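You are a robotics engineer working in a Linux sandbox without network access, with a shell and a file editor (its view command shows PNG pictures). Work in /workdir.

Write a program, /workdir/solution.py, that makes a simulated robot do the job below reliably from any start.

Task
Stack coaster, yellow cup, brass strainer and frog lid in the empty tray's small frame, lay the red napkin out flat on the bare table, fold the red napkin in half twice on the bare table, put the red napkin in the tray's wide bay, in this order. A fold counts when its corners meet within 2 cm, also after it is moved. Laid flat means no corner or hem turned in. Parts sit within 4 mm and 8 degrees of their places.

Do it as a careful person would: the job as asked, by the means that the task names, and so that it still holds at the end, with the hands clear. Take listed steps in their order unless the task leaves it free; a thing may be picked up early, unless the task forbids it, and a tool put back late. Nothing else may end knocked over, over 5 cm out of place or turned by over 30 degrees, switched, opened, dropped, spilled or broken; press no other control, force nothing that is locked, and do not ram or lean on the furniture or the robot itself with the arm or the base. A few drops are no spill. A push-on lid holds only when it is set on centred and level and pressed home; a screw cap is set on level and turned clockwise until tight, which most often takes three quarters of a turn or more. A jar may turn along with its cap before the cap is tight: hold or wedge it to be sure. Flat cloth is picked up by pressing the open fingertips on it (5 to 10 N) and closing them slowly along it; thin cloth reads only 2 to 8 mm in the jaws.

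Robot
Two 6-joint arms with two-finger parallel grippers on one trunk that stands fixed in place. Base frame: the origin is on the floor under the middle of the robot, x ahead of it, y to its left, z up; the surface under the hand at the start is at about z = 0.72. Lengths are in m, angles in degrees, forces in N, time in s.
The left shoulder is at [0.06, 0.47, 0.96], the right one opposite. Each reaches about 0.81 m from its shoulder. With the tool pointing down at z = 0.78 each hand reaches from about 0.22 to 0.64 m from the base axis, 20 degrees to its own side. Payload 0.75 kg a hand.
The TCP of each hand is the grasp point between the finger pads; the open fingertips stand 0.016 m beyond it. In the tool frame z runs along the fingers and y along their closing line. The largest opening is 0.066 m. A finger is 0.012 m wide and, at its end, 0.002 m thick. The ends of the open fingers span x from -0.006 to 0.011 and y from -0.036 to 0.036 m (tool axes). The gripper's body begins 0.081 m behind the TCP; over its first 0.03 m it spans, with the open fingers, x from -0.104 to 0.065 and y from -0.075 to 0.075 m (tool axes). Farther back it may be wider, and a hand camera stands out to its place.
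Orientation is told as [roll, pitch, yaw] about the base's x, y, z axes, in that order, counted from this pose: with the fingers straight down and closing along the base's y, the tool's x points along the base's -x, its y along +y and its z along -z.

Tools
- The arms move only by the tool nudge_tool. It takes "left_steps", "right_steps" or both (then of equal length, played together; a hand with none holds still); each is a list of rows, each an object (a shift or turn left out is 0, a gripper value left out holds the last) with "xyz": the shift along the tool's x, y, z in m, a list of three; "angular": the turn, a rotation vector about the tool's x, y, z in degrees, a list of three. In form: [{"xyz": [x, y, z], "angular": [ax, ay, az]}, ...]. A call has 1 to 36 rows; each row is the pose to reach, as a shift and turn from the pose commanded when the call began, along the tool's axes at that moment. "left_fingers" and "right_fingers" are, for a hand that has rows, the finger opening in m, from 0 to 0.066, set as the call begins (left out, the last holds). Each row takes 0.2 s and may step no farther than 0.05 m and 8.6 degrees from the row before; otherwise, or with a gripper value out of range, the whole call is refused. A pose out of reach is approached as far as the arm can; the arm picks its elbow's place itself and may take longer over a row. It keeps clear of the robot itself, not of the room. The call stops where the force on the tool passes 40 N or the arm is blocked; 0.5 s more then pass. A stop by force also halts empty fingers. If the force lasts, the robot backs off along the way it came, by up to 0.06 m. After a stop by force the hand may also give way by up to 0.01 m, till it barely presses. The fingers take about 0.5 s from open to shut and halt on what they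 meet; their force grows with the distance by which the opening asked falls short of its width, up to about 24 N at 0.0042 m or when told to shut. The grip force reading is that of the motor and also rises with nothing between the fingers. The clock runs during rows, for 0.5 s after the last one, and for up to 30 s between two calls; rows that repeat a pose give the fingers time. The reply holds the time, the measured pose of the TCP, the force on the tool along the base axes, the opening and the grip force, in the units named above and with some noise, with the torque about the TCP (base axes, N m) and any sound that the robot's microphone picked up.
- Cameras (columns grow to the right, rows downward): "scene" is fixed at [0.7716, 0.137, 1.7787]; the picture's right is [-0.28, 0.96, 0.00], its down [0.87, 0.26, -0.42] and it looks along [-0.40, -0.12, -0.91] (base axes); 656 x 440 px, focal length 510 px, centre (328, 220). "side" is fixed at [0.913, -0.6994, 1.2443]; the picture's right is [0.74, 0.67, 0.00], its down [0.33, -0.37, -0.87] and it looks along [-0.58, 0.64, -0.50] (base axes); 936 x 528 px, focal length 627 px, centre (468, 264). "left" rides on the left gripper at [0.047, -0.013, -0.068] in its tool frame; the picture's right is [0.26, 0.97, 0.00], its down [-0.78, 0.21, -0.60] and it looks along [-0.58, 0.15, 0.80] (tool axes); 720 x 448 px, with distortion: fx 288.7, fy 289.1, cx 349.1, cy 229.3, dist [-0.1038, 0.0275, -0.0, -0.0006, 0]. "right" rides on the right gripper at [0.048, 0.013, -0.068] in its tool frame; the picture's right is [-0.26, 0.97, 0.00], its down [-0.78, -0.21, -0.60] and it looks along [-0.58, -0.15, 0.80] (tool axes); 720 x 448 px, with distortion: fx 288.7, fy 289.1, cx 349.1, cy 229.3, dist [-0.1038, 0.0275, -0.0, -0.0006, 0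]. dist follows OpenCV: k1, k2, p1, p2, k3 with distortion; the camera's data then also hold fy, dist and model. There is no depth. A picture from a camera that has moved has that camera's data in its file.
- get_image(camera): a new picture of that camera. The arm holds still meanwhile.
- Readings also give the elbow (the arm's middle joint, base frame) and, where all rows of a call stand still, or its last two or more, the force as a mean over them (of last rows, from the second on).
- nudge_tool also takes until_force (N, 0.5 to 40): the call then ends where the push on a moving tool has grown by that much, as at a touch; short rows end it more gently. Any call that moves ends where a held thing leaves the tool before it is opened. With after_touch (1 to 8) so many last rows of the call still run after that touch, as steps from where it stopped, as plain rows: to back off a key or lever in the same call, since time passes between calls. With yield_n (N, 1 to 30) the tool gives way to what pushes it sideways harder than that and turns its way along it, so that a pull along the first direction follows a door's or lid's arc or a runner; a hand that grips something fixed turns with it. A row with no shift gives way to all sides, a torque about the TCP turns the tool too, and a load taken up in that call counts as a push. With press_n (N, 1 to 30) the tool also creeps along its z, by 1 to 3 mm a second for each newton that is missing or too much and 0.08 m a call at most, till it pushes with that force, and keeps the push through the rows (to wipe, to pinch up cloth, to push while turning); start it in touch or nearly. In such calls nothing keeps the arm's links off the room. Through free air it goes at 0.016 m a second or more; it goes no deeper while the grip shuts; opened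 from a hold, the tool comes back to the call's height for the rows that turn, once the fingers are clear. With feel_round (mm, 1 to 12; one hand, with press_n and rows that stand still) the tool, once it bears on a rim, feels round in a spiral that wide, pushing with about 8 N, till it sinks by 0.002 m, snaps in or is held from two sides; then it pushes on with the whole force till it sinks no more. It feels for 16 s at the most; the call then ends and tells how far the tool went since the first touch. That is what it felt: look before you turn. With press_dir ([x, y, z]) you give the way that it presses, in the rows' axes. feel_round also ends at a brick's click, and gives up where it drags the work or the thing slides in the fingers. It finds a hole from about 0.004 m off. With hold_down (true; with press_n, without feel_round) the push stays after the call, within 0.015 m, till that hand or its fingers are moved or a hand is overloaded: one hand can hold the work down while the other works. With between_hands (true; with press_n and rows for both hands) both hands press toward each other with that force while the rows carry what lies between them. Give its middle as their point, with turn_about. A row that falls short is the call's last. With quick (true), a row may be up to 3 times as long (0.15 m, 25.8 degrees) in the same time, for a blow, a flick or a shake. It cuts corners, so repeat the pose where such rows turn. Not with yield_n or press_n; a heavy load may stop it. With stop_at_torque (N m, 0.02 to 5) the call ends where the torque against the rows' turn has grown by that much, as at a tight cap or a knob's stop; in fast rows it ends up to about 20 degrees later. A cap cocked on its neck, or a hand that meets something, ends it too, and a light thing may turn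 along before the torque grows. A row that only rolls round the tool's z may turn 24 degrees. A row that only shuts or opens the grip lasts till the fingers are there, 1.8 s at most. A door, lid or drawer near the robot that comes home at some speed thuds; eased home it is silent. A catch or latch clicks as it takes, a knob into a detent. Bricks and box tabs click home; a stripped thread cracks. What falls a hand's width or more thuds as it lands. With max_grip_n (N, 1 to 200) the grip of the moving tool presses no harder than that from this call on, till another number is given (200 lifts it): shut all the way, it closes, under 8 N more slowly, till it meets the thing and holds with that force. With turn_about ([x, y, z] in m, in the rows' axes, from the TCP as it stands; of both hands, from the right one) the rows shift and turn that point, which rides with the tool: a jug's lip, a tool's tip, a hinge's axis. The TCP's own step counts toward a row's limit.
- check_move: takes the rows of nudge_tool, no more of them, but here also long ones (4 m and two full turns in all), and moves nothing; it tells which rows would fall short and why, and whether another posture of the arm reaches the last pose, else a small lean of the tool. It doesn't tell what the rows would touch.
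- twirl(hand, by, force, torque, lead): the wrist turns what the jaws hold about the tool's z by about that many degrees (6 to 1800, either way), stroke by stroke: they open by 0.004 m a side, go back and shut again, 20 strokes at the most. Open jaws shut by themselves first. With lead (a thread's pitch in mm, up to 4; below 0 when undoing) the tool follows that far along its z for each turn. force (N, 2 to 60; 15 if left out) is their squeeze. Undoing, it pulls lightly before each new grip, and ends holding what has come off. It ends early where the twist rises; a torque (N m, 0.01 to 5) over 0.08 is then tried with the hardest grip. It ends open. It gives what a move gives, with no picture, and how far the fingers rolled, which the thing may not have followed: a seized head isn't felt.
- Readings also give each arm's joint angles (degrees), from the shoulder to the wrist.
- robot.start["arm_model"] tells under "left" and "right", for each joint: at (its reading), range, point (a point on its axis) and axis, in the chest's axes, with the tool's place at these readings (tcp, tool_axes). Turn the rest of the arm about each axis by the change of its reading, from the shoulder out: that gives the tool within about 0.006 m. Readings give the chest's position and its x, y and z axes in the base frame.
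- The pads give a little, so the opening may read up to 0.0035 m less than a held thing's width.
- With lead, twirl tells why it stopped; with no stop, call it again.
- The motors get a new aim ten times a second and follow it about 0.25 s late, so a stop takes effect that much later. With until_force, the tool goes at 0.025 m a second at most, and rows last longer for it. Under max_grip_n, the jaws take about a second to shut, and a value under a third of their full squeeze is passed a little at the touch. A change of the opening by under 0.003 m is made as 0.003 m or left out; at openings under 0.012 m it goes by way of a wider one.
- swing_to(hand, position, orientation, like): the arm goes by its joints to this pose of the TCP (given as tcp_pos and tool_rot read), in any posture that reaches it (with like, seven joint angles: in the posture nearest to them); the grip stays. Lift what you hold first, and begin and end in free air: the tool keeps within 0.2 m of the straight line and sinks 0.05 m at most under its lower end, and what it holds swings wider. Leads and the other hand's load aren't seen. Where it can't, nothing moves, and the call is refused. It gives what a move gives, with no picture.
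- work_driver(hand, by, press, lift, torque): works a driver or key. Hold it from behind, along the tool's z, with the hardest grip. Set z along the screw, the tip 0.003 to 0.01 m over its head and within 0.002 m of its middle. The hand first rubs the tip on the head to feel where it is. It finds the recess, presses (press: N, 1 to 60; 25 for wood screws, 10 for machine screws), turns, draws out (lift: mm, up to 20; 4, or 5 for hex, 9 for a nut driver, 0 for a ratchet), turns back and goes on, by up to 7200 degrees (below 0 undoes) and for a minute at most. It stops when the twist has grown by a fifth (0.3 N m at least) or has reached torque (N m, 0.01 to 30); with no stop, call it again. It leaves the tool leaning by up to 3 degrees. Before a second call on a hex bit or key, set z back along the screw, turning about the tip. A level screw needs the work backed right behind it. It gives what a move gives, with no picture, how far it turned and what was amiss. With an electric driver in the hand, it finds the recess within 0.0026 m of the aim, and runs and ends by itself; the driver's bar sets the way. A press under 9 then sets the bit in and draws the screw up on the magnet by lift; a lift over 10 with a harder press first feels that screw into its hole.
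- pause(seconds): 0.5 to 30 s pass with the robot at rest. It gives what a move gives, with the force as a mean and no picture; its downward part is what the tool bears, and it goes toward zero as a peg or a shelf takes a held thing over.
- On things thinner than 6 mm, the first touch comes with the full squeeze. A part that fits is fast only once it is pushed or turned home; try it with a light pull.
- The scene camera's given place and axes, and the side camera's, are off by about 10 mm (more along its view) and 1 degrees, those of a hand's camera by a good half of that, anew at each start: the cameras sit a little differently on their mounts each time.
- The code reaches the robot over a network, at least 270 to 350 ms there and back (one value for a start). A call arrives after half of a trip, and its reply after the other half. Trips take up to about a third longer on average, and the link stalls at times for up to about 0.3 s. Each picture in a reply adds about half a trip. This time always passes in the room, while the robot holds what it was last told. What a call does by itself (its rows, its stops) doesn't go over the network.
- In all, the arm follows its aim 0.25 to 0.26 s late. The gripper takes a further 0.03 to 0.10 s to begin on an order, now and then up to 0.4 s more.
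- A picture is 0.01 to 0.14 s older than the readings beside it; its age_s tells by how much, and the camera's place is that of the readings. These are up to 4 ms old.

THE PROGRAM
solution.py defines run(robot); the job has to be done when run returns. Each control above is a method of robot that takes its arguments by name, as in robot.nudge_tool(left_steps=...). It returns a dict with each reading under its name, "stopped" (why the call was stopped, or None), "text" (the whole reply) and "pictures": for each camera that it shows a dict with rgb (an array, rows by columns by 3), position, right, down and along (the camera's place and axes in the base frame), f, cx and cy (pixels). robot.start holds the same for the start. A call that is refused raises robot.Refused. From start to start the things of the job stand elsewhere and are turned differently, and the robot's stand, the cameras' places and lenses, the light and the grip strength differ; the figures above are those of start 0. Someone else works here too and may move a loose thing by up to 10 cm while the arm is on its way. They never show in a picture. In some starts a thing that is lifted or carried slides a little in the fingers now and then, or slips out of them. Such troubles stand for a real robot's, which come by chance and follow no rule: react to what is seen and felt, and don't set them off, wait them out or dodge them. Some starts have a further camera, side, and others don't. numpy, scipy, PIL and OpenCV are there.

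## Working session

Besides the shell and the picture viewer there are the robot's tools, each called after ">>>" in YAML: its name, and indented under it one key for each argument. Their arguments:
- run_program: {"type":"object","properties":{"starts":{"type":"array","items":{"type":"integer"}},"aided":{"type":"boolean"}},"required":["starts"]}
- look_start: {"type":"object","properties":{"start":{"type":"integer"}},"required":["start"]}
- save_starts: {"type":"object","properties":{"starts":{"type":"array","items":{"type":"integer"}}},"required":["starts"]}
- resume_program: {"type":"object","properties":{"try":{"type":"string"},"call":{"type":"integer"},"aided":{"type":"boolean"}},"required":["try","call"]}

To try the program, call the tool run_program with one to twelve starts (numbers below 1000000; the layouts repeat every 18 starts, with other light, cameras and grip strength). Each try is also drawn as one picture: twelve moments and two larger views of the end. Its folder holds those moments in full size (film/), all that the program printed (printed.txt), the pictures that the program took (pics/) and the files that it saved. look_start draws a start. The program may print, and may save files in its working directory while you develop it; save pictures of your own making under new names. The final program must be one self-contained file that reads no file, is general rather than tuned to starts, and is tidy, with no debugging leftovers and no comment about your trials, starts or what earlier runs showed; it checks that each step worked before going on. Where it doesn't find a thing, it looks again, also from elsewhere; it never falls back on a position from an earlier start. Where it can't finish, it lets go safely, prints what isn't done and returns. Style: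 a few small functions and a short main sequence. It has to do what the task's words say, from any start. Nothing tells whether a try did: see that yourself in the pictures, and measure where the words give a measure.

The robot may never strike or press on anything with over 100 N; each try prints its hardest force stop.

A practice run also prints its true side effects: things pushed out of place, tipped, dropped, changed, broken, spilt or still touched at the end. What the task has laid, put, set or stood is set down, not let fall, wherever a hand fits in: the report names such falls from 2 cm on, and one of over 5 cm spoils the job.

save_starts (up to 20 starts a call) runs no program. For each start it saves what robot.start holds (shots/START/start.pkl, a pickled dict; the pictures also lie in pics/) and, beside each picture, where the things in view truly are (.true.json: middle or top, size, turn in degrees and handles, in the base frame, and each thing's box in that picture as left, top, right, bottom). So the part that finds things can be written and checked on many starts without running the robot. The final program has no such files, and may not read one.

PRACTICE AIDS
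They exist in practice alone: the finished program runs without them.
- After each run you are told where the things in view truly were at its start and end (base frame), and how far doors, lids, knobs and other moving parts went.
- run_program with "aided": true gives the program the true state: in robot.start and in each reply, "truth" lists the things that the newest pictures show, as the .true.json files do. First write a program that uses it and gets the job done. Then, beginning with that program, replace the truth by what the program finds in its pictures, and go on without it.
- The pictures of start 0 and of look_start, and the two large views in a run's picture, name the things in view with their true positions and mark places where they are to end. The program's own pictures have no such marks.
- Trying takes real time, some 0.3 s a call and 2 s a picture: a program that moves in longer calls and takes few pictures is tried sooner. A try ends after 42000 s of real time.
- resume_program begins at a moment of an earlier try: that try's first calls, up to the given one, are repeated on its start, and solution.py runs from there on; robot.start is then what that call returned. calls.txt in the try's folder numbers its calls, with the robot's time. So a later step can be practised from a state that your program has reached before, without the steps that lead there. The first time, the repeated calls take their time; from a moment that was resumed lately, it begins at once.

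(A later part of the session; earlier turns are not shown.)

```bash
cd /workdir && cat src/h_turn.py src/i_main.py dev/var.py dev/x44.py b.sh build.sh
```

```text
# ---------------------------------------------------------------- the second fold, and stowing
# One hand lifts an end of the folded napkin a little by its crease. The other one passes a finger under the raised
# hem and along it to the open corner. So it takes all layers there by their faces, flat and in line.

# Stations of that finger's tip, in the axes of the end.
SLIDE = [(-.025, .065, .03), (-.012, .065, .01), (.024, .065, .004), (.025, .042, .003), (.025, .02, .003)]
# Stations of the end that is turned over: distance from the other end, height, and share of the turn.
ARC = [(.21, .11, .3), (.175, .13, .42), (.139, .138, .5), (.09, .133, .61), (.057, .117, .69), (.03, .092, .78),
       (.012, .055, .89), (.005, .028, 1)]


class End:
    """The right (side 1) or left end of the folded napkin. Its axes run into the cloth, to the crease and up."""

    def __init__(self, corner, yaw, side):
        self.corner, self.yaw, self.side = at_height(corner, 0), yaw, side
        self.axes = np.array([toward(yaw), toward(yaw + 90 * side), UP])

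    def at(self, *offset):
        return self.corner + np.array(offset) @ self.axes

    def sight(self, view):
        """Puts the open corner where a picture shows it. False if it does not."""
        corner = Outline(view, self.corner, .08, .006).squared(self.corner, -self.axes[:2])
        DBG('sight', self, corner)
        self.corner = self.corner if corner is None else corner
        return corner is not None

    def crease_hand(self, tip, share):
        """The hand that holds the crease, after a share of the turn."""
        return tilted(hand_pose(tip, self.yaw + 190 + 135 * share), self.yaw - 125, 32)

    def corner_hand(self, tip, tilt, lean, roll=0):
        """The hand that holds the open corner, tilted into the cloth, leaning and rolled away from the crease."""
        return tilted(hand_pose(tip, self.yaw - (90 + roll) * self.side, lean), self.yaw, tilt)


def standing(pose, width, point):
    """The tilted hand, opened to a width, with the middle of its lower fingertip just over a point."""
    edge = apply(pose, [[x, -np.sign(pose[2, 1]) * (width / 2 + .002), 0] for x in (-.006, .011)])
    return shifted(pose, point - np.r_[edge.mean(0)[:2], edge[:, 2].min()])


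def pinch_crease(rig, arm, end, guess, along, depth):
    """Presses one fingertip on the table beside the crease's end, and shuts the hand as that wedges under it."""
    rig.travel({arm: aimed(guess, end.yaw + 180, 20, .09)}, grip=.045, max_grip_n=200)
    crease = Outline(rig.look(arm), guess, .07, .006).squared(guess, end.axes[:2] * [[-1], [1]])
    if crease is None:
        return False
    DBG('crease', end, crease)
    goal = cheapest(rig, arm, [(lean - 3 * tilt, standing(tilted(hand_pose(crease, end.yaw + 180, lean), end.yaw - 90 * end.side, tilt),
                                                          .045, crease + [along, .008, .002] @ end.axes))
                               for lean in range(5, 46, 5) for tilt in range(15, 41, 5)], .045)
    rig.steer({arm: shifted(goal, UP * .03)})
    rig.lower({arm: goal}, hover=.012, within=.003)
    rig.move({arm: shifted(goal, -end.axes[1] * depth)}, speed=0.04, free=False)
    for width in (.045, .027, .016, 0):
        rig.press(arm, 3, 3, grip=width)
    end.ear = (arm.tip - crease) @ end.axes[0]
    DBG('pinched', end, arm)
    return has_cloth(arm)


def take_corner(rig, arm, lifter, end):
    """Raises the pinched crease, slides a finger in to the open corner and shuts the hand there."""
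    def raised(height):
        return {lifter: shifted(pinch, [0, -height ** 2 / .22, height] @ end.axes)}

    pinch, heights = lifter.pose, P.get('H', [.055, .055, .055, .045, .025])
    rig.steer(raised(.03), raised(heights[0]), speed=0.05)
    if not (end.sight(rig.look(arm)) and has_cloth(lifter)):
        return False
    ways = [[{arm: standing(end.corner_hand(end.corner, tilt, lean * end.side), arm.width, end.at(*offset))} | raised(height)
             for offset, height in zip(SLIDE, heights)] for tilt in (57, 53, 49, 45) for lean in (15, 0, -15)]
    way = min(ways, key=lambda way: max(rig.ease(way, (0, 0, 0, 0))[1], .001))
    for part in (way[:2], way[2:3], way[3:]):
        rig.steer(*part, give=(.001, 5, 10, 10), speed=0.05)
        DBG('slide', end, arm)
    finger = arm.pose[:3, 1] * -np.sign(arm.pose[2, 1]) * arm.width / 2
    end.bite, end.span = end.axes @ (arm.tip + finger - end.corner), (pinch[:3, 3] - arm.tip) @ end.axes[1]
    rig.steer({arm: shifted(arm.pose, .6 * finger)}, give=FREE, grip=0, speed=0.03)
    return has_cloth(arm, lifter)


def take_end(rig, corners, side, along, depth):
    """Takes an end of the folded napkin in both hands. Returns it, or None."""
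    lifter, taker = rig.arms[::side]
    crease, corner = corners[[1, 2] if side > 0 else [0, 3]]
    end = End(corner, heading(side * np.array([1, -1, -1, 1]) @ corners), side)
    DBG('end', end)
    rig.travel({taker: end.corner_hand(end.at(-.03, -.01, .085), 30, 0)}, grip=OPEN, max_grip_n=200)
    return end if pinch_crease(rig, lifter, end, crease, along, depth) and take_corner(rig, taker, lifter, end) else None


def turn_over(rig, end, other):
    """Draws the strip along by its held end, turns that over like a page and lays it on the other end."""
    def hands(short, height, share):
        hem, ear = far.at(-short, end.bite[1] + P.get('dv', 0), height), [np.cos(np.pi * share), 0, -np.sin(np.pi * share)] @ far.axes
        return {rig.left: far.crease_hand(hem + far.axes[1] * (end.span + P.get('span', -.008)) + ear * end.ear - far.axes[0] * .008 * share, share),
                rig.right: far.corner_hand(hem + ear * end.bite[0], 60 - 50 * share, 10)}

    x = other[0]
    far = End([x, max(lane(rig.room, x - SIDE / 2, .01)[0] + SIDE / 2, min(.01 + (x - .47) / 2, TRAY.place[1] - .25))], 90, 1)
    rig.steer(hands(min(far.corner[1] - rig.right.tip[1] + .03, .24), .05, .12), hands(*ARC[0]), give=(.002, 15, 20, 15), speed=0.07)
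    for way in (ARC[1:5], ARC[5:7], ARC[7:]):
        lower = End(far.corner, -90, -1)
        lower.sight(rig.look(rig.right))
        far.corner = lower.corner
        rig.steer(*[hands(*station) for station in way], give=(.002, 15, 20, 15), speed=0.06)
        DBG('far', far)
    rig.stay([rig.left], grip=.024)
    rig.steer({rig.left: shifted(rig.left.pose, [-.025, .01, .04])}, give=FREE, speed=0.06)
    smooth_off(rig, rig.right, far.axes[0])


def smooth_off(rig, arm, way):
    """Lets go of a corner that stands up between the fingers, and wipes it down along a way."""
    DBG('off', arm)
    rig.stay([arm], grip=P.get('op', .018))
    DBG('off', arm)
    rig.steer({arm: shifted(arm.pose, way * P.get('wipe', .04) + UP * .004)}, give=(.002, 15, 20, 15), speed=0.04)
    DBG('off', arm)
    rig.steer(lifted(now([arm]), .07), give=FREE)


def fold_again(rig):
    """Folds the strip in half."""
    corners = overview(rig).corners()
    end = take_end(rig, corners, 1, P.get('along2', .025), P.get('deep2', .008))
    if not end:
        return False
    turn_over(rig, end, corners[3])
    return overview(rig).fills(.145, .14, .018)


def fold_napkin(rig):
    """Lays the napkin out and folds it twice; begins anew if a fold does not come out."""
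    for attempt in range(P.get('tries', 3)):
        lay_out(rig)
        if fold_once(rig) and fold_again(rig):
            return
        let_go(rig, rig.arms)
    raise Trouble("the corners do not meet")


def stow(rig):
    """Lifts the folded napkin by its open corner and lays it down along the diagonal of the tray's wide bay."""
    def hand(back, height, yaw, lean):
        return {rig.left: TRAY.pose @ hand_pose(P.get('tip', [.032, -.006, 0]) + toward(135) * back + UP * height, yaw, lean)}

    end = take_end(rig, overview(rig).corners(), -1, P.get('along3', .04), P.get('deep3', .015))
    if not end:
        raise Trouble("cannot pick up the folded napkin")
    rig.stay([rig.right], grip=.025)
    rig.steer({rig.right: shifted(rig.right.pose, [-.02, -.02, .04])}, give=FREE)
    park(rig, [rig.right])
    rig.steer(*[{rig.left: tilted(hand_pose(end.at(along, along, height), end.yaw + turn_, lean), end.yaw - 45, tilt)}
                for along, height, turn_, lean, tilt in ((.035, .07, 60, 5, 40), (.06, .13, 45, 20, 15), (.1, .2, 45, 30, 0))], speed=0.08)
    DBG('carry', 'up')
    rig.travel(hand(.17, .3, -135, 30), over=.3, give=HELD, speed=0.12)
    for way in P.get('bay', [[(.19, .2, -135, 30)], [(.185, .16, -135, 30), (.15, .135, -135, 30), (.09, .1, -125, 25)], [(.035, .055, -110, 20), (0, .028, -100, 15)]]):
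        rig.steer(*[hand(*station) for station in way], give=(.002, 15, 20, 15), speed=0.07)
        DBG('carry', 'lay')
    smooth_off(rig, rig.left, toward(TRAY.yaw - 15))
    if not overview(rig).fills(.145, .14, .02):
        raise Trouble("the napkin has come unfolded")


def DBG(*a):
    pass


# ---------------------------------------------------------------- the job

def withdraw(rig):
    """Sets down whatever the hands still hold, and takes them clear."""
    for arm in rig.arms:
        if .0006 < arm.width < .059:
            floor = rig.room.top_near(arm.tip, .03) + .003
            rig.move({arm: shifted(arm.pose, UP * min(0, floor - arm.tip[2]))}, speed=0.04, free=False, until_force=10)
            rig.stay([arm], grip=OPEN)
            rig.move(lifted(now([arm]), .06), speed=0.06)
    park(rig)


def run(robot):
    rig = Rig(robot)
    steps = {"find the things": survey,
             **{f"stack the {part.name}": partial(stack, part=part) for part in PARTS},
             "lay out and fold the napkin": fold_napkin,
             "put the napkin in the tray": stow}
    try:
        for name in list(steps):
            steps[name](rig)
            del steps[name]
    except Trouble as trouble:
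        print(f"Not done: {'; '.join(steps)}. Reason: {trouble}.")
        with suppress(Trouble):
            withdraw(rig)
VAR=dict(b1=[.001,-.001],span=[.008,.008,.016])
def variant(robot):
    r=np.random.default_rng(int(robot.start['pictures']['scene']['rgb'].sum())); return {k:v[int(r.integers(len(v)))] for k,v in VAR.items()}
def run(robot):
    P.update(popq() if robot.start['t']>1 else variant(robot)); log('RES P',P)
    R,rig,tag,X=begin(robot,P.get('force')); HAS.update(rig=rig,o1=X.get('o1'))
    try:
        if tag is None:
            survey(rig)
            for p in PARTS: stack(rig,p)
            park(rig); rig.look(); log('RES final',[trel(p)[:2] for p in PARTS]); sv('stacked'); tag='stacked'
        if tag in('stacked','laid'): lay_out(rig); fold_once(rig); tag='t1'
        if tag=='t1':
            if not overview(rig).fills(.283,.143,.035): raise Trouble('F1')
            fold_again(rig)
            if not overview(rig).fills(.145,.14,.04): raise Trouble('F2')
        try: stow(rig)
        finally: look_over(rig); h_stow(0,rig)
    except Trouble as e: log('RES Trouble',e); tc()
    except Exception: log('RES Error',traceback.format_exc()[-600:])
    dump(R)
#!/bin/sh
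cd /workdir; ./build.sh dev/st.py dev/pt.py dev/log3.py dev/var.py dev/x44.py "$@"
#!/bin/sh
# usage: build.sh [dev main]; without argument: the final program
cd /workdir
if [ -n "$1" ]; then cat src/*.py dev/hooks.py "$@" > solution.py; else cat src/*.py > solution.py; fi
python3 -m py_compile solution.py && wc -l solution.py
```

```bash
cd /workdir && cat src/c_vision.py src/d_survey.py
```

```text
# ---------------------------------------------------------------- pictures

class Stand:
    """The scene camera's mount: its shift and turn from the given place."""

    SPREAD = np.array([.015] * 3 + [.025] * 3)
    side = "scene"

    def __init__(self):
        self.error, self.wood = np.zeros(6), None


class View:
    """One picture, and the way between its pixels and the base frame."""

    def __init__(self, picture, mount, others=()):
        self.rgb, self.mount = np.asarray(picture["rgb"]), mount
        axes = np.array([picture["right"], picture["down"], picture["along"]]).T
        self.given = frame(Rotation.from_matrix(axes).as_matrix(), picture["position"])
        self.lens = np.array([[picture["f"], 0, picture["cx"]],
                              [0, picture.get("fy", picture["f"]), picture["cy"]], [0, 0, 1.0]])
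        self.warp = np.array(picture.get("dist", np.zeros(5)), float)
        self.clear = np.ones(self.rgb.shape[:2], np.float32)
        if isinstance(mount, Arm):
            self.joints, self.width = mount.joints, mount.width
            self.given = np.linalg.inv(mount.read) @ self.given
        self.known = None
        self.mask_arms(others)
        soft = cv2.GaussianBlur(self.rgb.astype(np.float32), (0, 0), 0.7)
        logs = np.log(soft + 8)
        self.warmth = (soft[..., 0] - soft[..., 2]) / (soft.sum(2) + 10)
        self.tints = np.dstack([logs[..., 0] - logs[..., 1], logs[..., 1] - logs[..., 2], np.log(soft.mean(2) + 8)])
        if mount.wood is None:
            tints, seen = self.from_above(grid([.36, -.4], [.7, .3], .005), wood=0)
            bright = tints[seen][tints[seen][:, 2] > np.percentile(tints[seen][:, 2], 40)]
            mount.wood = np.median(bright, 0)

    def poses(self):
        """The poses of the hand, if any, and of the camera, with the mount's errors as now known."""
        error = self.mount.error
        if self.known is None or (self.known[0] != error).any():
            hand = self.mount.true_pose(self.joints, error) if isinstance(self.mount, Arm) else np.eye(4)
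            self.known = error.copy(), hand, hand @ nudged(self.given, error[-6:])
        return self.known[1:]

    hand = property(lambda self: self.poses()[0])
    pose = property(lambda self: self.poses()[1])

    def shows(self, point, within=9.0):
        """Whether a point falls on the picture; for a hand's camera, also whether it is this near."""
        near = norm(point - self.pose[:3, 3]) < within or isinstance(self.mount, Stand)
        return near and bool(np.all(np.abs(self.project(point) / self.clear.shape[::-1] - 0.5) < 0.55))

    def mask_arms(self, others):
        """Marks the pixels that the camera's own fingers or the other arms may cover."""
        eye = self.pose[:3, 3]
        if isinstance(self.mount, Arm):
            for side in (-1, 1):
                outline = [(x, side * (self.width / 2 + y), -back) for back, x0, x1, y1 in FINGER
                           for x in (x0, x1) for y in (-.002, y1)]
                pixels = self.project(apply(self.hand, outline)).astype(np.int32)
                cv2.fillConvexPoly(self.clear, cv2.convexHull(pixels), 0)
        for arm in others:
            for ball, radius in zip(*arm.outline()):
                if (ball - eye) @ self.pose[:3, 2] > 0.5 * norm(ball - eye):
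                    size = self.lens[0, 0] * (radius + 0.003) / ((ball - eye) @ self.pose[:3, 2])
                    cv2.circle(self.clear, self.project(ball).astype(int).tolist(), int(size), 0, -1)

    def without(self, *things):
        """The same picture with these things masked."""
        view = copy.copy(self)
        view.clear = self.clear.copy()
        for thing in things:
            pixels = self.project(apply(thing.pose, thing.hull * [1.1, 1.1, 1])).astype(np.int32)
            cv2.fillConvexPoly(view.clear, cv2.convexHull(pixels), 0)
        return view

    def project(self, points):
        """Pixels of points; those far outside the field of view stay far outside."""
        seen = (np.asarray(points) - self.pose[:3, 3]) @ self.pose[:3, :3]
        depth = np.maximum(seen[..., 2], 1e-3)
        x, y = seen[..., 0] / depth, seen[..., 1] / depth
        k1, k2, p1, p2, k3 = self.warp
        r = np.minimum(x * x + y * y, 4)
        gain = 1 + r * (k1 + r * (k2 + r * k3))
        u = x * gain + 2 * p1 * x * y + p2 * (r + 2 * x * x)
        v = y * gain + 2 * p2 * x * y + p1 * (r + 2 * y * y)
        return np.stack([u, v], -1) * self.lens[[0, 1], [0, 1]] + self.lens[:2, 2]

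    def rays(self, pixels):
        pixels = np.asarray(pixels, float).reshape(-1, 1, 2)
        flat = cv2.undistortPointsIter(pixels, self.lens, self.warp, None, None, (3, 30, 1e-9))[:, 0]
        return unit(np.c_[flat, np.ones(len(flat))] @ self.pose[:3, :3].T)

    def ground(self, pixels, height=0.0):
        """Where the pixels' rays meet a level plane this high over the table."""
        rays, eye = self.rays(pixels), self.pose[:3, 3]
        return eye + rays * ((TABLE + height - eye[2]) / np.minimum(rays[:, 2], -1e-3))[:, None]

    def from_above(self, points, wood=None):
        """The tints at a grid of points, less those of the table's wood, and which points are in sight.

        Tints are the logs of red over green, of green over blue and of the brightness.
        """
        pixels = self.project(points)
        return sample(self.tints, pixels) - (self.mount.wood if wood is None else wood), sample(self.clear, pixels) > .99


# A finger's outline: distance from its tip, extent along the tool's x, thickness.
FINGER = ((-.002, -.008, .008, .004), (.02, -.011, .013, .014), (.045, -.018, .018, .03), (.07, -.024, .021, .035))


def sample(image, pixels):
    pixels = np.clip(pixels, -9, 9999).astype(np.float32)
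    return cv2.remap(image, pixels[..., 0], pixels[..., 1], cv2.INTER_LINEAR)


def grid(low, high, cell, height=0.0):
    x, y = np.meshgrid(np.arange(low[0], high[0], cell), np.arange(low[1], high[1], cell), indexing="ij")
    return np.dstack([x, y, np.full(x.shape, TABLE + height)])


def adjust(terms, unknowns, scale, rounds=3):
    """Robust least squares on the errors of the unknowns. A term is a function and what it depends on."""
    slots = [(holder, k) for holder in unknowns for k in np.flatnonzero(holder.SPREAD)]
    spread = np.array([holder.SPREAD[k] for holder, k in slots])
    for _ in range(rounds):
        normal, slope = np.eye(len(slots)), np.array([holder.error[k] for holder, k in slots]) / spread
        for misses, *holders in terms:
            base, columns = misses(), []
            used = [i for i, (holder, _) in enumerate(slots) if holder in holders]
            for i in used:
                holder, k = slots[i]
                holder.error[k] += 1e-3 * spread[i]
                columns.append((misses() - base) / 1e-3)
                holder.error[k] -= 1e-3 * spread[i]
            weighted = np.reshape(columns, (len(used), len(base))) / (scale ** 2 + base ** 2) / 4
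            normal[np.ix_(used, used)] += weighted @ np.reshape(columns, weighted.shape).T
            slope[used] += weighted @ base
        for (holder, k), step in zip(slots, np.linalg.solve(normal, slope) * spread):
            holder.error[k] -= step


# ---------------------------------------------------------------- things of known shape

class Thing:
    """A thing of the job: its outline, its colour and where it is thought to be."""

    # How freely a fit may shift and turn it.
    LYING = np.array([.03, .03, 0, 0, 0, .2])
    LOOSE = np.array([.004, .004, .004, .06, .06, .03])

    def __init__(self, name, rings, colour, height, contrast=lambda warmth, *tints: warmth):
        """rings: half length, half width, corner radius and height of its sections, in mm.

        colour tells how like it the tints are at that height; contrast falls across its outline.
        """
        self.name, self.colour, self.height, self.contrast = name, colour, height, contrast
        self.half = np.max(rings, 0)[:2] / 1000
        self.corner = max(rings)[2] / 1000
        self.round = self.corner >= self.half.max()
        angles = np.radians(np.concatenate([np.linspace(0, 90, 9) + 90 * k for k in range(4)]))
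        signs = np.repeat([[1, 1], [-1, 1], [-1, -1], [1, -1]], 9, 0)
        self.hull = np.vstack([np.c_[signs * [a - r, b - r] + r * np.c_[np.cos(angles), np.sin(angles)], [z] * 36]
                               for a, b, r, z in rings]) / 1000
        self.put(np.eye(4))

    def put(self, pose, spread=LYING):
        self.seat, self.error = pose, np.zeros(6)
        self.SPREAD = spread * [1, 1, 1, 1, 1, not self.round]

    @property
    def pose(self):
        return nudged(self.seat, self.error)

    @property
    def place(self):
        return self.pose[:3, 3]

    @property
    def yaw(self):
        return heading(self.pose[:3, 0])

    def spot(self, view, low, high, cell=0.003, yaw=None):
        """The best match of its colour and outline in an area: the pose and a score up to 1."""
        rim = self.half.max() * 1.5
        points = grid(np.array(low[:2]) - rim, np.array(high[:2]) + rim, cell, self.height)
        tints, seen = view.from_above(points)
        likeness = np.clip(self.colour(*np.moveaxis(tints, -1, 0)), 0, 1).astype(np.float32) * seen
        reach = np.arange(-int(rim / cell), int(rim / cell) + 1) * cell
        offsets, edge = np.dstack(np.meshgrid(reach, reach, indexing="ij")), len(reach) // 2
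        best = (None, -1)
        turns = np.arange(-45, 45 if self.half[0] == self.half[1] else 135, 6) if yaw is None else [yaw - 5, yaw, yaw + 5]
        for yaw in [0] if self.round else turns:
            beyond = np.abs(offsets @ level([0, 0, 0], yaw)[:2, :2]) - self.half + self.corner
            out = norm(np.maximum(beyond, 0)) - self.corner
            inner, outer = (out <= 0).astype(np.float32), ((out > .004) & (out < .013)).astype(np.float32)
            inside, around, shown = (cv2.filter2D(image, -1, part / part.sum())[edge:-edge, edge:-edge] for image, part
                                     in ((likeness, inner), (likeness, outer), (seen.astype(np.float32), outer)))
            score = inside - around - (1 - shown) / 2
            at = np.unravel_index(score.argmax(), score.shape)
            if score[at] > best[1]:
                best = level(at_height(points[edge:, edge:][at], 0), yaw), score[at]
        return best

    def edges(self, view, reach):
        """A term that tells how far its outline lies from the edges seen within reach pixels, and their share."""
        away = apply(self.pose, self.hull) - view.pose[:3, 3]
        corners = self.hull[cv2.convexHull((away[:, :2] / -away[:, 2:] * 1000).astype(np.float32), returnPoints=False)[:, 0]]
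        sides = np.roll(corners, -1, 0) - corners
        run = np.r_[0, np.cumsum(norm(sides))]
        marks = np.linspace(0, run[-1], 48 if self.half.max() < .05 else 120, endpoint=False)
        index = np.searchsorted(run, marks, "right") - 1
        points = corners[index] + unit(sides[index]) * (marks - run[index])[:, None]
        pixels = view.project(apply(self.pose, points))
        outward = unit(view.project(apply(self.pose, points + unit(sides[index]) * 1e-4)) - pixels) @ [[0, 1], [-1, 0]]
        steps = np.arange(-reach, reach + 0.1, 0.5)
        lines = pixels[:, None] + outward[:, None] * steps[:, None]
        image = self.contrast(sample(view.warmth, lines), *np.moveaxis(sample(view.tints, lines) - view.mount.wood, -1, 0))
        fall = -ndimage.gaussian_filter1d(image, 2, order=1) * (sample(view.clear, lines) > .99)
        peak = np.argmax(fall * np.exp(-0.5 * (steps / reach) ** 2), 1).clip(1, len(steps) - 2)
        before, top, after = (fall[np.arange(len(peak)), peak + k] for k in (-1, 0, 1))
        offset = steps[peak] + 0.25 * np.clip((before - after) / np.minimum(before - 2 * top + after, -1e-9), -1, 1)
        shown = sample(view.clear, lines[:, ::max(1, len(steps) // 2)]).min(1) > .99
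        good = shown & (top > 0.004)
        points, outward, found = points[good], outward[good], (pixels + outward * offset[:, None])[good]
        share = np.sum(good & (np.abs(offset) < 1.5)) / max(shown.sum(), 0.4 * len(good))
        return (lambda: dot(view.project(apply(self.pose, points)) - found, outward), view.mount, self), share

    def fit(self, views, reaches=(16, 10, 6, 4, 3)):
        """Moves it onto its edges in the pictures. Tells the share of its visible outline that matches."""
        for reach in reaches:
            adjust([self.edges(view, reach)[0] for view in views], [self], max(reach / 5, 0.6), rounds=2)
        return np.mean([self.edges(view, 4)[1] for view in views])


def turned(*profile):
    """The sections of a round thing from its radii and heights."""
    return [(radius, radius, radius, height) for radius, height in profile]


def band(value, low, high, soft):
    return np.minimum(value - low, high - value) / soft + 0.5


def near_frog(red, yellow):
    return ndimage.maximum_filter(ndimage.uniform_filter(1.0 * ((red < -.17) & (yellow > .3)), 3), 13)


TRAY = Thing("tray", [(95, 140, 8.5, 5), (95, 140, 8.5, 14), (92.6, 137.6, 8.5, 0)],
             lambda red, yellow, light: np.minimum(band(red, .09, .45, .08), band(yellow, .08, .6, .08)), .012)
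DISH = Thing("dish", [(86, 86, 21, 19), (75, 75, 21, 0)],
             lambda red, yellow, light: np.maximum(red / .5, band(yellow, .12, .6, .1)), .02)
COASTER = Thing("coaster", [(40 - inset, 27 - inset, 2.6 - inset, z) for inset, z in
                            ((2.5, 0), (.7, .7), (0, 2.5), (0, 11.5), (.7, 13.3), (2.5, 14))] + turned((24, 17)),
                lambda red, yellow, light: np.minimum(-light / .5, band(red - yellow, .06, .35, .08)), .01,
                lambda warmth, red, yellow, light: (red - yellow) / 2 - light / 40)
CUP = Thing("cup", turned((26.2, 50), (27.6, 48), (27.3, 20), (25.5, 14), (20, 4)),
            lambda red, yellow, light: np.minimum((yellow - .4) / .3, 1 - near_frog(red, yellow)), .035)
STRAINER = Thing("strainer", turned((26.2, 31.5), (26.2, 24), (19, 0)),
                 lambda red, yellow, light: np.min([(yellow + light.clip(0)) / .25, (.75 - yellow) / .15,
                                                    1 - near_frog(red, yellow)], 0), .025,
                 lambda warmth, red, yellow, light: warmth + .3 * light.clip(0))
BORE = Thing("strainer's bore", turned((19.6, 32)), None, .032, lambda warmth, red, yellow, light: -light / 3)
LID = Thing("lid", turned((26.4, 9.6), (26.4, 6)),
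            lambda red, yellow, light: np.minimum(yellow / .4, near_frog(red, yellow)), .01)
PARTS = (COASTER, CUP, STRAINER, LID)
THINGS = (TRAY, DISH, *PARTS)


# ---------------------------------------------------------------- the survey

def park(rig, arms=None):
    """Takes the hands up and out of the scene camera's way."""
    goals = {arm: hand_pose([.16, .22 * side, .97], -70 * side) for arm, side in zip(rig.arms, (1, -1))
             if arm in (arms or rig.arms) and norm(arm.tip - [.16, .22 * side, .97]) > 0.03}
    if goals:
        rig.travel(goals, grip=OPEN)


def find_crate(view):
    """The corner of the tall yellow crate that is nearest to the work, or None."""
    red, yellow, light = np.moveaxis(view.tints - view.mount.wood, -1, 0)
    labels, _ = ndimage.label(ndimage.binary_opening((yellow - 1.5 * red + light.clip(0) / 2 > .4) & (view.clear > 0)))
    sizes = np.bincount(labels[labels > 0], minlength=1)
    if sizes.max() < 1200:
        return None
    pixels = np.argwhere(labels == sizes.argmax())[:, ::-1]
    rim, foot = (np.percentile(view.ground(pixels, height), 0.2, axis=0) for height in (0.31, 0))
    return np.maximum(rim, foot - 0.012)


def find_edge(view):
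    """How far ahead the table begins."""
    points = grid([TRAY.place[0] - .17, DISH.place[1] + .13], TRAY.place - [.085, .15, 0], .003)
    tints = np.median(view.from_above(points)[0], 1) * [3, 3, 1]
    return points[1 + norm(tints[2:] - tints[:-2]).argmax(), 0, 0] + .005


def mark(room, *things):
    """Tells the room where these things stand."""
    for thing in things:
        top = thing.hull[:, 2].max() + {LID: 0.025, DISH: 0.005}.get(thing, 0.002)
        room.put(thing.name, thing.place + UP * top / 2, [*thing.half, top / 2], thing.yaw)


def furnish(room, view, margin):
    """Tells the room where the table's edge, the tray, the dish and the crate are."""
    room.edge = find_edge(view)
    mark(room, TRAY, DISH)
    corner = find_crate(view)
    if corner is not None:
        room.put("crate", at_height(corner + 0.2, 0.155), np.array([.2, .2, .155]) + margin)


def find_parts(view, parts, low, high):
    """Puts each part where it matches best and no other has been found. Returns those found."""
    view, found = copy.copy(view), []
    view.clear = view.clear.copy()
    for part in parts:
        pose, score = part.spot(view, low, high)
        if score > 0.55:
            part.put(pose)
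            found.append(part)
            cv2.fillConvexPoly(view.clear, cv2.convexHull(view.project(apply(pose, part.hull)).astype(np.int32)), 0)
    return found


def first_look(rig):
    """Finds all things roughly in the scene picture."""
    for attempt in range(3):
        view = rig.look()
        missing = []
        for thing, low, high in ((TRAY, [.2, 0], [.65, .6]), (DISH, [.2, -.6], [.75, 0])):
            pose, score = thing.spot(view, low, high, cell=0.004)
            thing.put(pose)
            missing += [thing] * bool(score < 0.45)
        found = find_parts(view, PARTS, [TRAY.place[0] - .14, DISH.place[1] + .13], TRAY.place + [.35, .02, 0])
        missing += [part for part in PARTS if part not in found]
        if not missing:
            return view
    raise Trouble("cannot find the " + ", ".join(thing.name for thing in missing))


def tour(rig):
    """Pictures of the things from both hands, in many postures."""
    near = sorted((part.place for part in PARTS), key=lambda place: norm(place - rig.right.shoulder))
    tray, dish, middle = TRAY.place, DISH.place, (near[0] + near[1]) / 2
    stops = [((tray, 0, 0, .24), (near[0], 30, 35, .2)),
             ((tray, 35, 0, .15), (middle, 70, 40, .14)),
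             ((tray - [0, .06, 0], -20, 15, .1), (near[0], 120, 20, .12)),
             ((tray, -70, -10, .17), (dish, 90, 15, .15)),
             ((near[2], -30, 35, .16), (dish, 0, 0, .2)),
             ((middle, -100, 30, .13), (dish, -45, 15, .11)),
             ((near[0], -30, 15, .11), (dish, 20, -20, .13))]
    views = []
    for stop in stops:
        rig.travel({arm: aimed(*aim) for arm, aim in zip(rig.arms, stop)}, over=0.09)
        views += [rig.look(arm) for arm in rig.arms]
    return views


def fingertips(arm, views):
    """A term that ties a hand's camera to its open fingertips, which are dark in all its pictures."""
    view = views[0]
    light = np.sort([view.rgb.max(2) for view in views], 0)[-2]
    dark = np.argwhere(ndimage.binary_opening(light < 0.6 * np.exp(arm.wood[2]), np.ones((2, 2))))[:, ::-1]
    tips = np.array([[.006, side * (view.width / 2 + .0005), 0] for side in (-1, 1)])

    def pixels(points):
        return view.project(apply(view.hand, points))

    near = [dark[norm(dark - pixel) < 60] for pixel in pixels(tips)]
    if not all(map(len, near)):
        raise Trouble(f"cannot see the {arm.side} fingertips")
    found = [part[np.argmax(part @ way)] for part, way in zip(near, pixels(tips * [1, .97, 1] + UP * .002) - pixels(tips))]
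    return lambda: np.repeat(pixels(tips) - found, 25), arm


def sighting(thing, view):
    """A term that ties a thing to where its colour shows in a picture, or None."""
    if not view.shows(thing.place, 0.55):
        return None
    pose, score = thing.spot(view, thing.place - .06, thing.place + .06, cell=0.004, yaw=thing.yaw)
    pixel = view.project(pose[:3, 3] + UP * thing.height)
    return (lambda: view.project(thing.place + UP * thing.height) - pixel, view.mount, thing) if score > 0.6 else None


def calibrate(rig, views):
    """Finds the errors of the arms and the cameras, together with the places of the things."""
    unknowns = [*rig.arms, rig.stand, *THINGS]
    tips = [fingertips(arm, [view for view in views if view.mount is arm]) for arm in rig.arms]
    adjust(tips, unknowns, 5)
    sightings = [term for view in views for thing in THINGS if (term := sighting(thing, view))]
    for scale in (12, 5, 2, 2):
        adjust(tips + sightings, unknowns, scale)
    for reach in (16, 16, 12, 12, 10, 8, 8, 6, 6, 5, 4, 4, 3, 3):
        edges = [thing.edges(view, reach) for view in views for thing in THINGS if view.shows(thing.place, 0.55)]
        adjust(tips + [term for term, _ in edges], unknowns, max(reach / 4, 0.6), rounds=2)
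    return np.mean([share for _, share in edges])


def survey(rig):
    """Finds all things and calibrates the arms and the cameras on them."""
    for attempt in range(2):
        park(rig)
        scene = first_look(rig)
        furnish(rig.room, scene, 0.035)
        if calibrate(rig, [scene, *tour(rig)]) > 0.45:
            return furnish(rig.room, scene, 0.003)
    raise Trouble("the cameras do not agree on where the things are")


def look_over(rig):
    """A scene picture with the hands out of the way. Finds the tray and the dish again if they have moved."""
    park(rig)
    view = rig.look()
    for thing in (TRAY, DISH):
        pose, score = thing.spot(view, thing.place - .12, thing.place + .12, cell=0.004)
        if score > 0.45 and norm(pose[:3, 3] - thing.place) > .015:
            thing.put(pose)
            thing.fit([view])
            mark(rig.room, thing)
    return view
```

```bash
cd /workdir && cat src/e_stack.py src/f_cloth.py
```

```text
# ---------------------------------------------------------------- the stack

# Height of the fingertips over a part's foot when it is held, and of its foot over the table in the stack.
GRIP = {COASTER: .0038, CUP: .031, STRAINER: .0235, LID: .0035}
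SEAT = {COASTER: .006, CUP: .020, STRAINER: .048, LID: .0735}
# How much of a part's outline shows clearly when it sits in its place.
CLEARLY = {COASTER: .62, CUP: .65, STRAINER: .55, LID: .5}
NO_WAY = 1e4


def seat(part):
    """The part's pose in the stack."""
    return TRAY.pose @ frame(position=[0, -.094, SEAT[part]])


def grip_pose(part, place, yaw, lean):
    sine = np.sin(np.radians(lean))
    return hand_pose(place + UP * (GRIP[part] + .007 * abs(sine)) + toward(yaw) * .006 * sine, yaw, lean)


def easiest(rig, arm, part, pose, lean, slack):
    """The heading at which the arm grips a part in this pose most easily, and what that costs."""
    outward = heading(pose[:3, 3] - arm.shoulder)
    turns = np.arange(-90, 91, 10) if part.round else np.add.outer([0, 180], [-slack, 0, slack]).ravel()
    yaws = outward + wrap(turns + (0 if part.round else heading(pose[:3, 0]) - outward))
    poses = [shifted(grip_pose(part, pose[:3, 3], yaw, lean), UP * rise) for yaw in yaws for rise in (0, .05)]
    over = rig.room.arm_strain(arm, np.array(poses), OPEN)[1].reshape(len(yaws), -1).max(1)
    costs = 3000 * np.maximum(over + .012, 0) + np.abs(yaws - outward) / 10 + NO_WAY * (over > .003)
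    costs += 0 if part.round else 2 * np.abs(wrap(turns, 180))
    return costs.min(), yaws[costs.argmin()]


def plan_grip(rig, part, start, goal):
    """The cost, arm, lean and headings of the best grip to take a part up and set it down at the goal."""
    plans = []
    for arm in rig.arms:
        for lean in range(-40, 56 if part is CUP else 46, 5):
            (cost, take), (more, put) = easiest(rig, arm, part, start, lean, 9), easiest(rig, arm, part, goal, lean, 0)
            plans.append((cost + more + abs(lean - 5) + 20 * (arm is rig.right), arm, lean, take, put))
    return min(plans, key=lambda plan: plan[0])


def find_again(rig, part):
    """Looks for a part that is not where it was, first with the scene camera, then with the hands'."""
    for arm in (None, *rig.arms):
        if arm:
            rig.travel({arm: aimed(at_height(TRAY.place + [.12, -.2, 0], 0), heading(TRAY.place - arm.shoulder), 20, .25)})
        view = rig.look(arm) if arm else look_over(rig)
        if find_parts(view, [part], DISH.place - [.25, .1, 0], TRAY.place + [.38, .2, 0]):
            stacked = norm((part.place - seat(part)[:3, 3])[:2]) < .03
            part.put(shifted(part.pose, UP * (SEAT[part] if stacked else .007) * (rig.room.top_near(part.place, 0) > TABLE)))
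            if part.fit([view]) > 0.3:
                return
        park(rig)
    raise Trouble(f"cannot find the {part.name}")


def still_there(part, view):
    """Refines a part's place in a picture. False if it is not to be seen near where it was."""
    before = part.pose
    part.put(before, part.LYING / 6)
    return part.fit([view]) > 0.25 and norm(part.place - before[:3, 3]) < 0.012


def holds(arm):
    return 0.046 < arm.width < 0.059


def take(rig, arm, part, yaw, lean):
    """Looks at a part on the way down to it, grips and lifts it. False if it had moved or is not held."""
    for rise in (.1, .02 + part.height):
        pose = shifted(grip_pose(part, part.place, yaw, lean), UP * rise)
        rig.travel({arm: pose if rise < .1 else aimed(pose[:3, 3] - UP * rise, yaw, lean, rise)},
                   over=.13 * (rise == .1), grip=OPEN)
        if not still_there(part, rig.look(arm)):
            return False
    goal = {arm: grip_pose(part, part.place, yaw, lean)}
    if rig.move(lifted(goal, .025), speed=0.07) and rig.lower(goal, within=.002):
        rig.stay([arm], grip=0, max_grip_n=22)
    across = level([0, 0, 0], heading(arm.pose[:3, 1]) - 90)
    centred = part.place + across[:3, 1] * ((arm.tip - part.place) @ across[:3, 1])
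    part.in_hand = np.linalg.inv(arm.pose) @ shifted(across, centred)
    rig.move(lifted(now([arm]), .025), speed=0.06, grip=None if holds(arm) else OPEN)
    return holds(arm)


def in_hand(rig, arm, part):
    """Measures how the part sits in the fingers."""
    part.put(arm.pose @ part.in_hand, part.LOOSE * (1 if part.round else np.array([1, .3, 1, .2, 1, .3])))
    if part.fit([rig.look(arm)], (24, 16, 10, 6, 4, 3)) > 0.25:
        part.in_hand = np.linalg.inv(arm.pose) @ part.pose


def carry(rig, arm, part, end):
    """Takes the held part low over whatever is in its way, to just above the hand's end pose."""
    way = [now([arm]), *fill([now([arm]), {arm: arm.halfway(arm.pose, end)}, {arm: end}], 0.02, 12)]
    feet = [(station[arm] @ part.in_hand)[:3, 3] for station in way]
    tops = [min(rig.room.top_near(foot, part.half.max() + .035), TABLE + .085) for foot in feet]
    rig.steer(*[lifted(station, top + .018 - foot[2]) for station, foot, top in zip(way, feet, tops)],
              give=(0.003, 10, 10, 5), speed=0.12)


def set_down(rig, arm, part, goal, yaw):
    """Carries the held part to its goal and sets it down there. False if it is lost on the way."""
    def hand(rise):
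        spin = yaw + 90 - heading((goal @ np.linalg.inv(part.in_hand))[:3, 1])
        spin = spin if part.round else 180 * round(spin / 180)
        return {arm: shifted(goal @ level([0, 0, 0], spin) @ np.linalg.inv(part.in_hand), UP * rise)}

    carry(rig, arm, part, hand(0)[arm])
    clear = rig.room.top_near(goal[:3, 3], 0) - goal[2, 3]
    for rise in (.024, .012):
        if not holds(arm):
            return False
        rig.move(hand(clear + rise), speed=0.06)
        in_hand(rig, arm, part)
    for attempt in range(3):
        rig.lower(hand(.002 * (part is LID)), min(clear, .003) + .005, .0008, part.in_hand[:3, 3])
        if norm((arm.pose @ part.in_hand - goal)[:2, 3]) < .0014:
            break
    held = holds(arm)
    part.put(arm.pose @ part.in_hand)
    rig.stay([arm], grip=arm.width + .008)
    rig.move(lifted(now([arm]), .02), speed=0.04)
    rig.move(lifted(now([arm]), .03), grip=OPEN)
    return held


def drag(rig, part, goal):
    """Draws a flat part over the table with shut fingertips."""
    arm = rig.left
    touch = unit(at_height(arm.shoulder - part.place, -TABLE)) * .01 + UP * part.hull[:, 2].max()
    outward, places = heading(part.place - arm.shoulder), np.linspace(part.place, goal[:3, 3], 5)
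    way, strain = min((rig.ease([{arm: hand_pose(place + touch, outward + side, 30)} for place in places], HELD, 0)
                       for side in (0, 45, 90)), key=lambda way: max(way[1], .002))
    if strain > Room.MARGIN:
        raise Trouble(f"cannot reach the {part.name}")
    rig.travel({arm: way[0][arm] @ frame(position=[.01, 0, -.07])}, grip=OPEN)
    if still_there(part, rig.look(arm)):
        rig.move(lifted(way[0], .02), lifted(way[0], .003), grip=0, speed=0.04)
        rig.press(arm, 4, 4)
        rig.move(*[lifted(station, arm.tip[2] - way[0][arm][2, 3]) for station in way[1:]], speed=0.04, **arm.pressing(4))
        rig.steer(lifted(now([arm]), .04), speed=0.08)


def bring_nearer(rig, part):
    """Moves a part that no hand can take to the stack to a free spot from which one can."""
    options = []
    for way in range(90, 300, 30):
        for distance in np.arange(.025, .23, .025):
            goal = shifted(part.pose, toward(way) * distance)
            if max(rig.room.top_near(point, .012) for point in apply(goal, part.hull[4::9])) == TABLE:
                cost = plan_grip(rig, part, goal, seat(part))[0] + 200 * distance
                options.append((cost + (plan_grip(rig, part, part.pose, goal)[0] if part.round else 0), goal))
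            elif not part.round:
                break
    cost, goal = min(options, key=lambda option: option[0], default=(NO_WAY, None))
    if cost >= NO_WAY:
        raise Trouble(f"cannot reach the {part.name}")
    if part.round:
        shift(rig, part, goal, *plan_grip(rig, part, part.pose, goal)[1:])
    else:
        drag(rig, part, goal)


def shift(rig, part, goal, arm, lean, taken, put):
    park(rig, [other for other in rig.arms if other is not arm])
    return take(rig, arm, part, taken, lean) and set_down(rig, arm, part, goal, put)


def seated(rig, arm, part, within):
    """Measures a part on the stack from two sides, and tells whether it sits in its place."""
    goal, views = seat(part), []
    outward = heading(goal[:3, 3] - arm.shoulder)
    for side in (-45, 35):
        rig.travel({arm: aimed(goal[:3, 3] + UP * part.height, outward + side, 0, .085)}, over=0)
        views.append(rig.look(arm))
    TRAY.put(TRAY.pose, TRAY.LYING / 4)
    TRAY.fit([view.without(part) for view in views])
    shape, sway = BORE if part is STRAINER else part, .12 if part is CUP else .005
    shape.put(seat(part), np.array([.003, .003, .001, sway, sway, .03]))
    clear = shape.fit(views, (8, 5, 4, 3)) > CLEARLY[part]
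    good = clear and norm(shape.error[:2]) < within and norm(shape.error[3:5]) < .056 and abs(shape.error[5]) < .02
    guesses = [(2 * good, shape.pose)]
    for by in [] if good else [0 * UP] + [toward(way) * far for way in range(0, 360, 60) for far in (.007, .015)]:
        shape.put(shifted(seat(part), by), part.LOOSE * [1, 1, .3, 1, 1, 2])
        guesses.append((shape.fit(views), shape.pose))
    part.put(max(guesses, key=lambda guess: guess[0])[1])
    return good


def stack(rig, part):
    """Puts one part on the stack."""
    mark(rig.room, *PARTS)
    del rig.room.boxes[part.name]
    for attempt in range(8):
        cost, *plan = plan_grip(rig, part, part.pose, seat(part))
        if cost >= NO_WAY:
            bring_nearer(rig, part)
        if cost >= NO_WAY or not shift(rig, part, seat(part), *plan):
            find_again(rig, part)
        elif seated(rig, plan[0], part, .0028 + .0002 * attempt):
            return mark(rig.room, part)
    raise Trouble(f"the {part.name} does not sit in its place")


# ---------------------------------------------------------------- seeing and gripping the napkin

SIDE = 0.268                 # length of a hem as it lies
HOLD = 0.121                 # half the distance between two hands that hold a hem by its corners


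class Outline:
    """The napkin's outline in a square area of a picture, taken to lie at a height over the table."""

    def __init__(self, view, middle, half, height=0.003):
        cell = max(0.0007, half / 280)
        points = grid(middle[:2] - half, middle[:2] + half, cell, height)
        tints, seen = view.from_above(points)
        red = ndimage.binary_opening(seen & (tints[..., 0] - tints[..., 1] > (.2 if isinstance(view.mount, Arm) else .4)))
        rims = cv2.findContours(red.astype(np.uint8), cv2.RETR_EXTERNAL, cv2.CHAIN_APPROX_NONE)[0]
        rim = max(rims, key=cv2.contourArea, default=np.zeros((1, 1, 2), np.int32))
        column, row = rim[:, 0].T
        run = np.r_[0, np.cumsum(norm(np.diff(points[row, column], axis=0)))]
        even = np.searchsorted(run, np.arange(0, run[-1] + 1e-6, 0.001)).clip(0, len(run) - 1)
        self.rim = points[row, column][even]
        self.real = ndimage.binary_erosion(seen, iterations=4)[row, column][even]
        self.area = cv2.contourArea(rim) * cell ** 2
        inside = cv2.fillPoly(np.zeros(red.shape, np.uint8), [rim], 1)
        self.middle = points[inside > 0].mean(0)
        self.inner = points[::4, ::4][ndimage.distance_transform_edt(inside)[::4, ::4] * cell > .026]

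    def tips(self, span=22, widest=125):
        """Its corners anticlockwise, each a point and the heading into the cloth, as judged over span mm of rim."""
        back, ahead = (unit(np.roll(self.rim, step, 0) - self.rim) for step in (span, -span))
        sharp = np.where(np.cross(ahead, back)[:, 2] > 0, dot(back, ahead), -1) + 1e-9 * np.arange(len(back))
        peaks = (sharp == ndimage.maximum_filter1d(sharp, 2 * span, mode="wrap")) & (sharp > np.cos(np.radians(widest)))
        found = []
        for index in np.flatnonzero(peaks & ndimage.minimum_filter1d(self.real, span, mode="wrap")):
            near, inward = np.take(self.rim, index + np.arange(-6, 7), 0, mode="wrap"), back[index] + ahead[index]
            found.append((near[np.argmin(near @ inward)], heading(inward)))
        return found

    def tip_near(self, point, within, **options):
        """The corner that is nearest to a point, or None."""
        near = [tip for tip in self.tips(**options) if norm((tip[0] - point)[:2]) < within]
        return min(near, key=lambda tip: norm((tip[0] - point)[:2]), default=None)

    def farthest(self, corner, way):
        """The point of the rim near a corner that lies farthest along a way; None if that is out of sight."""
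        near = norm((self.rim - corner)[:, :2]) < .045
        index = np.argmax(self.rim @ way + near)
        return self.rim[index] if near[index] and self.real[index] else None

    def squared(self, corner, ways):
        """Where the two outermost edges near a corner would meet, given the ways out across them; None if hidden."""
        tip = self.farthest(corner, ways.sum(0))
        if tip is None:
            return None
        beyond = (self.rim[self.real & (norm(self.rim - tip) < .03)] - tip) @ ways.T
        return at_height(tip + beyond.max(0) @ ways, 0)

    def fills(self, length, width, slack):
        """Whether it is about a rectangle of this size."""
        size = sorted(cv2.minAreaRect(self.rim[:, :2].astype(np.float32))[1])
        return np.allclose(size, [width, length], atol=slack) and self.area > (.92 - 6 * slack) * size[0] * size[1]

    def corners(self):
        """Its outermost points near left, near right, far right and far left."""
        yaw = wrap(cv2.minAreaRect(self.rim[:, :2].astype(np.float32))[2], 90)
        return np.array([self.rim[np.argmax(self.rim @ toward(yaw + 135 + 90 * k))] for k in range(4)])


def overview(rig, height=0.003):
    """The napkin's outline in the scene picture."""
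    return Outline(look_over(rig), np.array([rig.room.edge + .2, TRAY.place[1] - .3]), 0.5, height)


def pinch_pose(tip, inward, bite, yaw, lean):
    """The fingertips on the table either side of a corner, reaching in from its tip as far as the bite."""
    pose = hand_pose([0, 0, 0], yaw, lean)
    end = apply(pose, np.outer(np.linspace(-.006, .011, 18), [1, 0, 0]))
    low = end[:, 2].min()
    return shifted(pose, at_height(tip + toward(inward) * (bite - max(end[end[:, 2] < low + .003] @ toward(inward))), -low))


def stance(rig, arm, tip, inward, width=0.05, bite=0.023, lean=10, outward=False):
    """What the easiest pinch of a corner costs, and its pose as a function of the corner's place."""
    options = [(2 * abs(turn_) + abs(tilt - lean), inward + 180 * outward + turn_, tilt)
               for turn_ in range(-30, 31, 5) for tilt in range(-20, 51, 5)]
    poses = np.array([pinch_pose(tip, inward, bite, yaw, tilt) for _, yaw, tilt in options])
    over = rig.room.arm_strain(arm, poses, width)[1].max(1)
    brink = poses[:, 0, 3] - np.abs(poses[:, 0, 1]) * width / 2 < rig.room.edge
    costs = np.array([cost for cost, *_ in options]) + 3000 * np.maximum(over + .003, 0) + NO_WAY * (brink | (over > .005))
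    return costs.min(), lambda place: pinch_pose(place, inward, bite, *options[costs.argmin()][1:])


def cheapest(rig, arm, options, width):
    """Of these poses, each with a cost, the best one that the arm can take."""
    over = rig.room.arm_strain(arm, np.array([pose for _, pose in options]), width)[1].max(1)
    return options[np.argmin([cost for cost, _ in options] + 1e4 * np.maximum(over + .008, 0))][1]


def has_cloth(*arms):
    return all(.0006 < arm.width < .012 for arm in arms)


def close_ups(rig, corners, width):
    """Looks at a corner with each hand, and returns where they truly are; None if one is not there."""
    rig.travel({arm: aimed(at_height(tip, 0), yaw, -5, .08) for arm, (tip, yaw) in corners.items()}, over=.1, grip=width)
    found = {arm: Outline(rig.look(arm), tip, .07).tip_near(tip, .03) for arm, (tip, _) in corners.items()}
    return found if all(found.values()) else None


def sweep(rig, goals, width):
    """Sets the open fingertips on the table and shuts them on the cloth between them."""
    rig.steer(lifted(goals, .03), give=(0.003, 10, 10, 5), grip=width, max_grip_n=200)
    rig.lower(goals, hover=.014, within=.002)
    for arm in goals:
        rig.press(arm, 6, 3)
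        arm.floor = np.clip(arm.tip[2] - goals[arm][2, 3] + .001, -.005, .002)
        for force in (6, 4, 3):
            if arm.width > .012:
                rig.press(arm, force, 2, grip=0)
    return has_cloth(*goals)


def pinch_corners(rig, corners):
    """Takes a corner of a single layer in each hand."""
    found = close_ups(rig, {arm: (tip, heading(stance(rig, arm, tip, inward)[1](tip)[:3, 1]) - 90)
                            for arm, (tip, inward) in corners.items()}, 0.05)
    if found is None:
        return False
    plans = {arm: stance(rig, arm, found[arm][0], corners[arm][1]) for arm in found}
    return all(cost < NO_WAY for cost, _ in plans.values()) and sweep(
        rig, {arm: pose(found[arm][0]) for arm, (_, pose) in plans.items()}, 0.05)


def let_go(rig, arms, width=0.045):
    rig.stay(arms, grip=width)
    rig.steer(lifted(now(arms), .05), give=FREE, speed=0.08)


def hem(rig, site, ahead, height, lean=10):
    """Both hands holding a hem by its corners, ahead of a point and at a height."""
    return {arm: hand_pose(site + [ahead, HOLD * side, height + arm.floor], -45 * side, lean)
            for arm, side in zip(rig.arms, (1, -1))}
```

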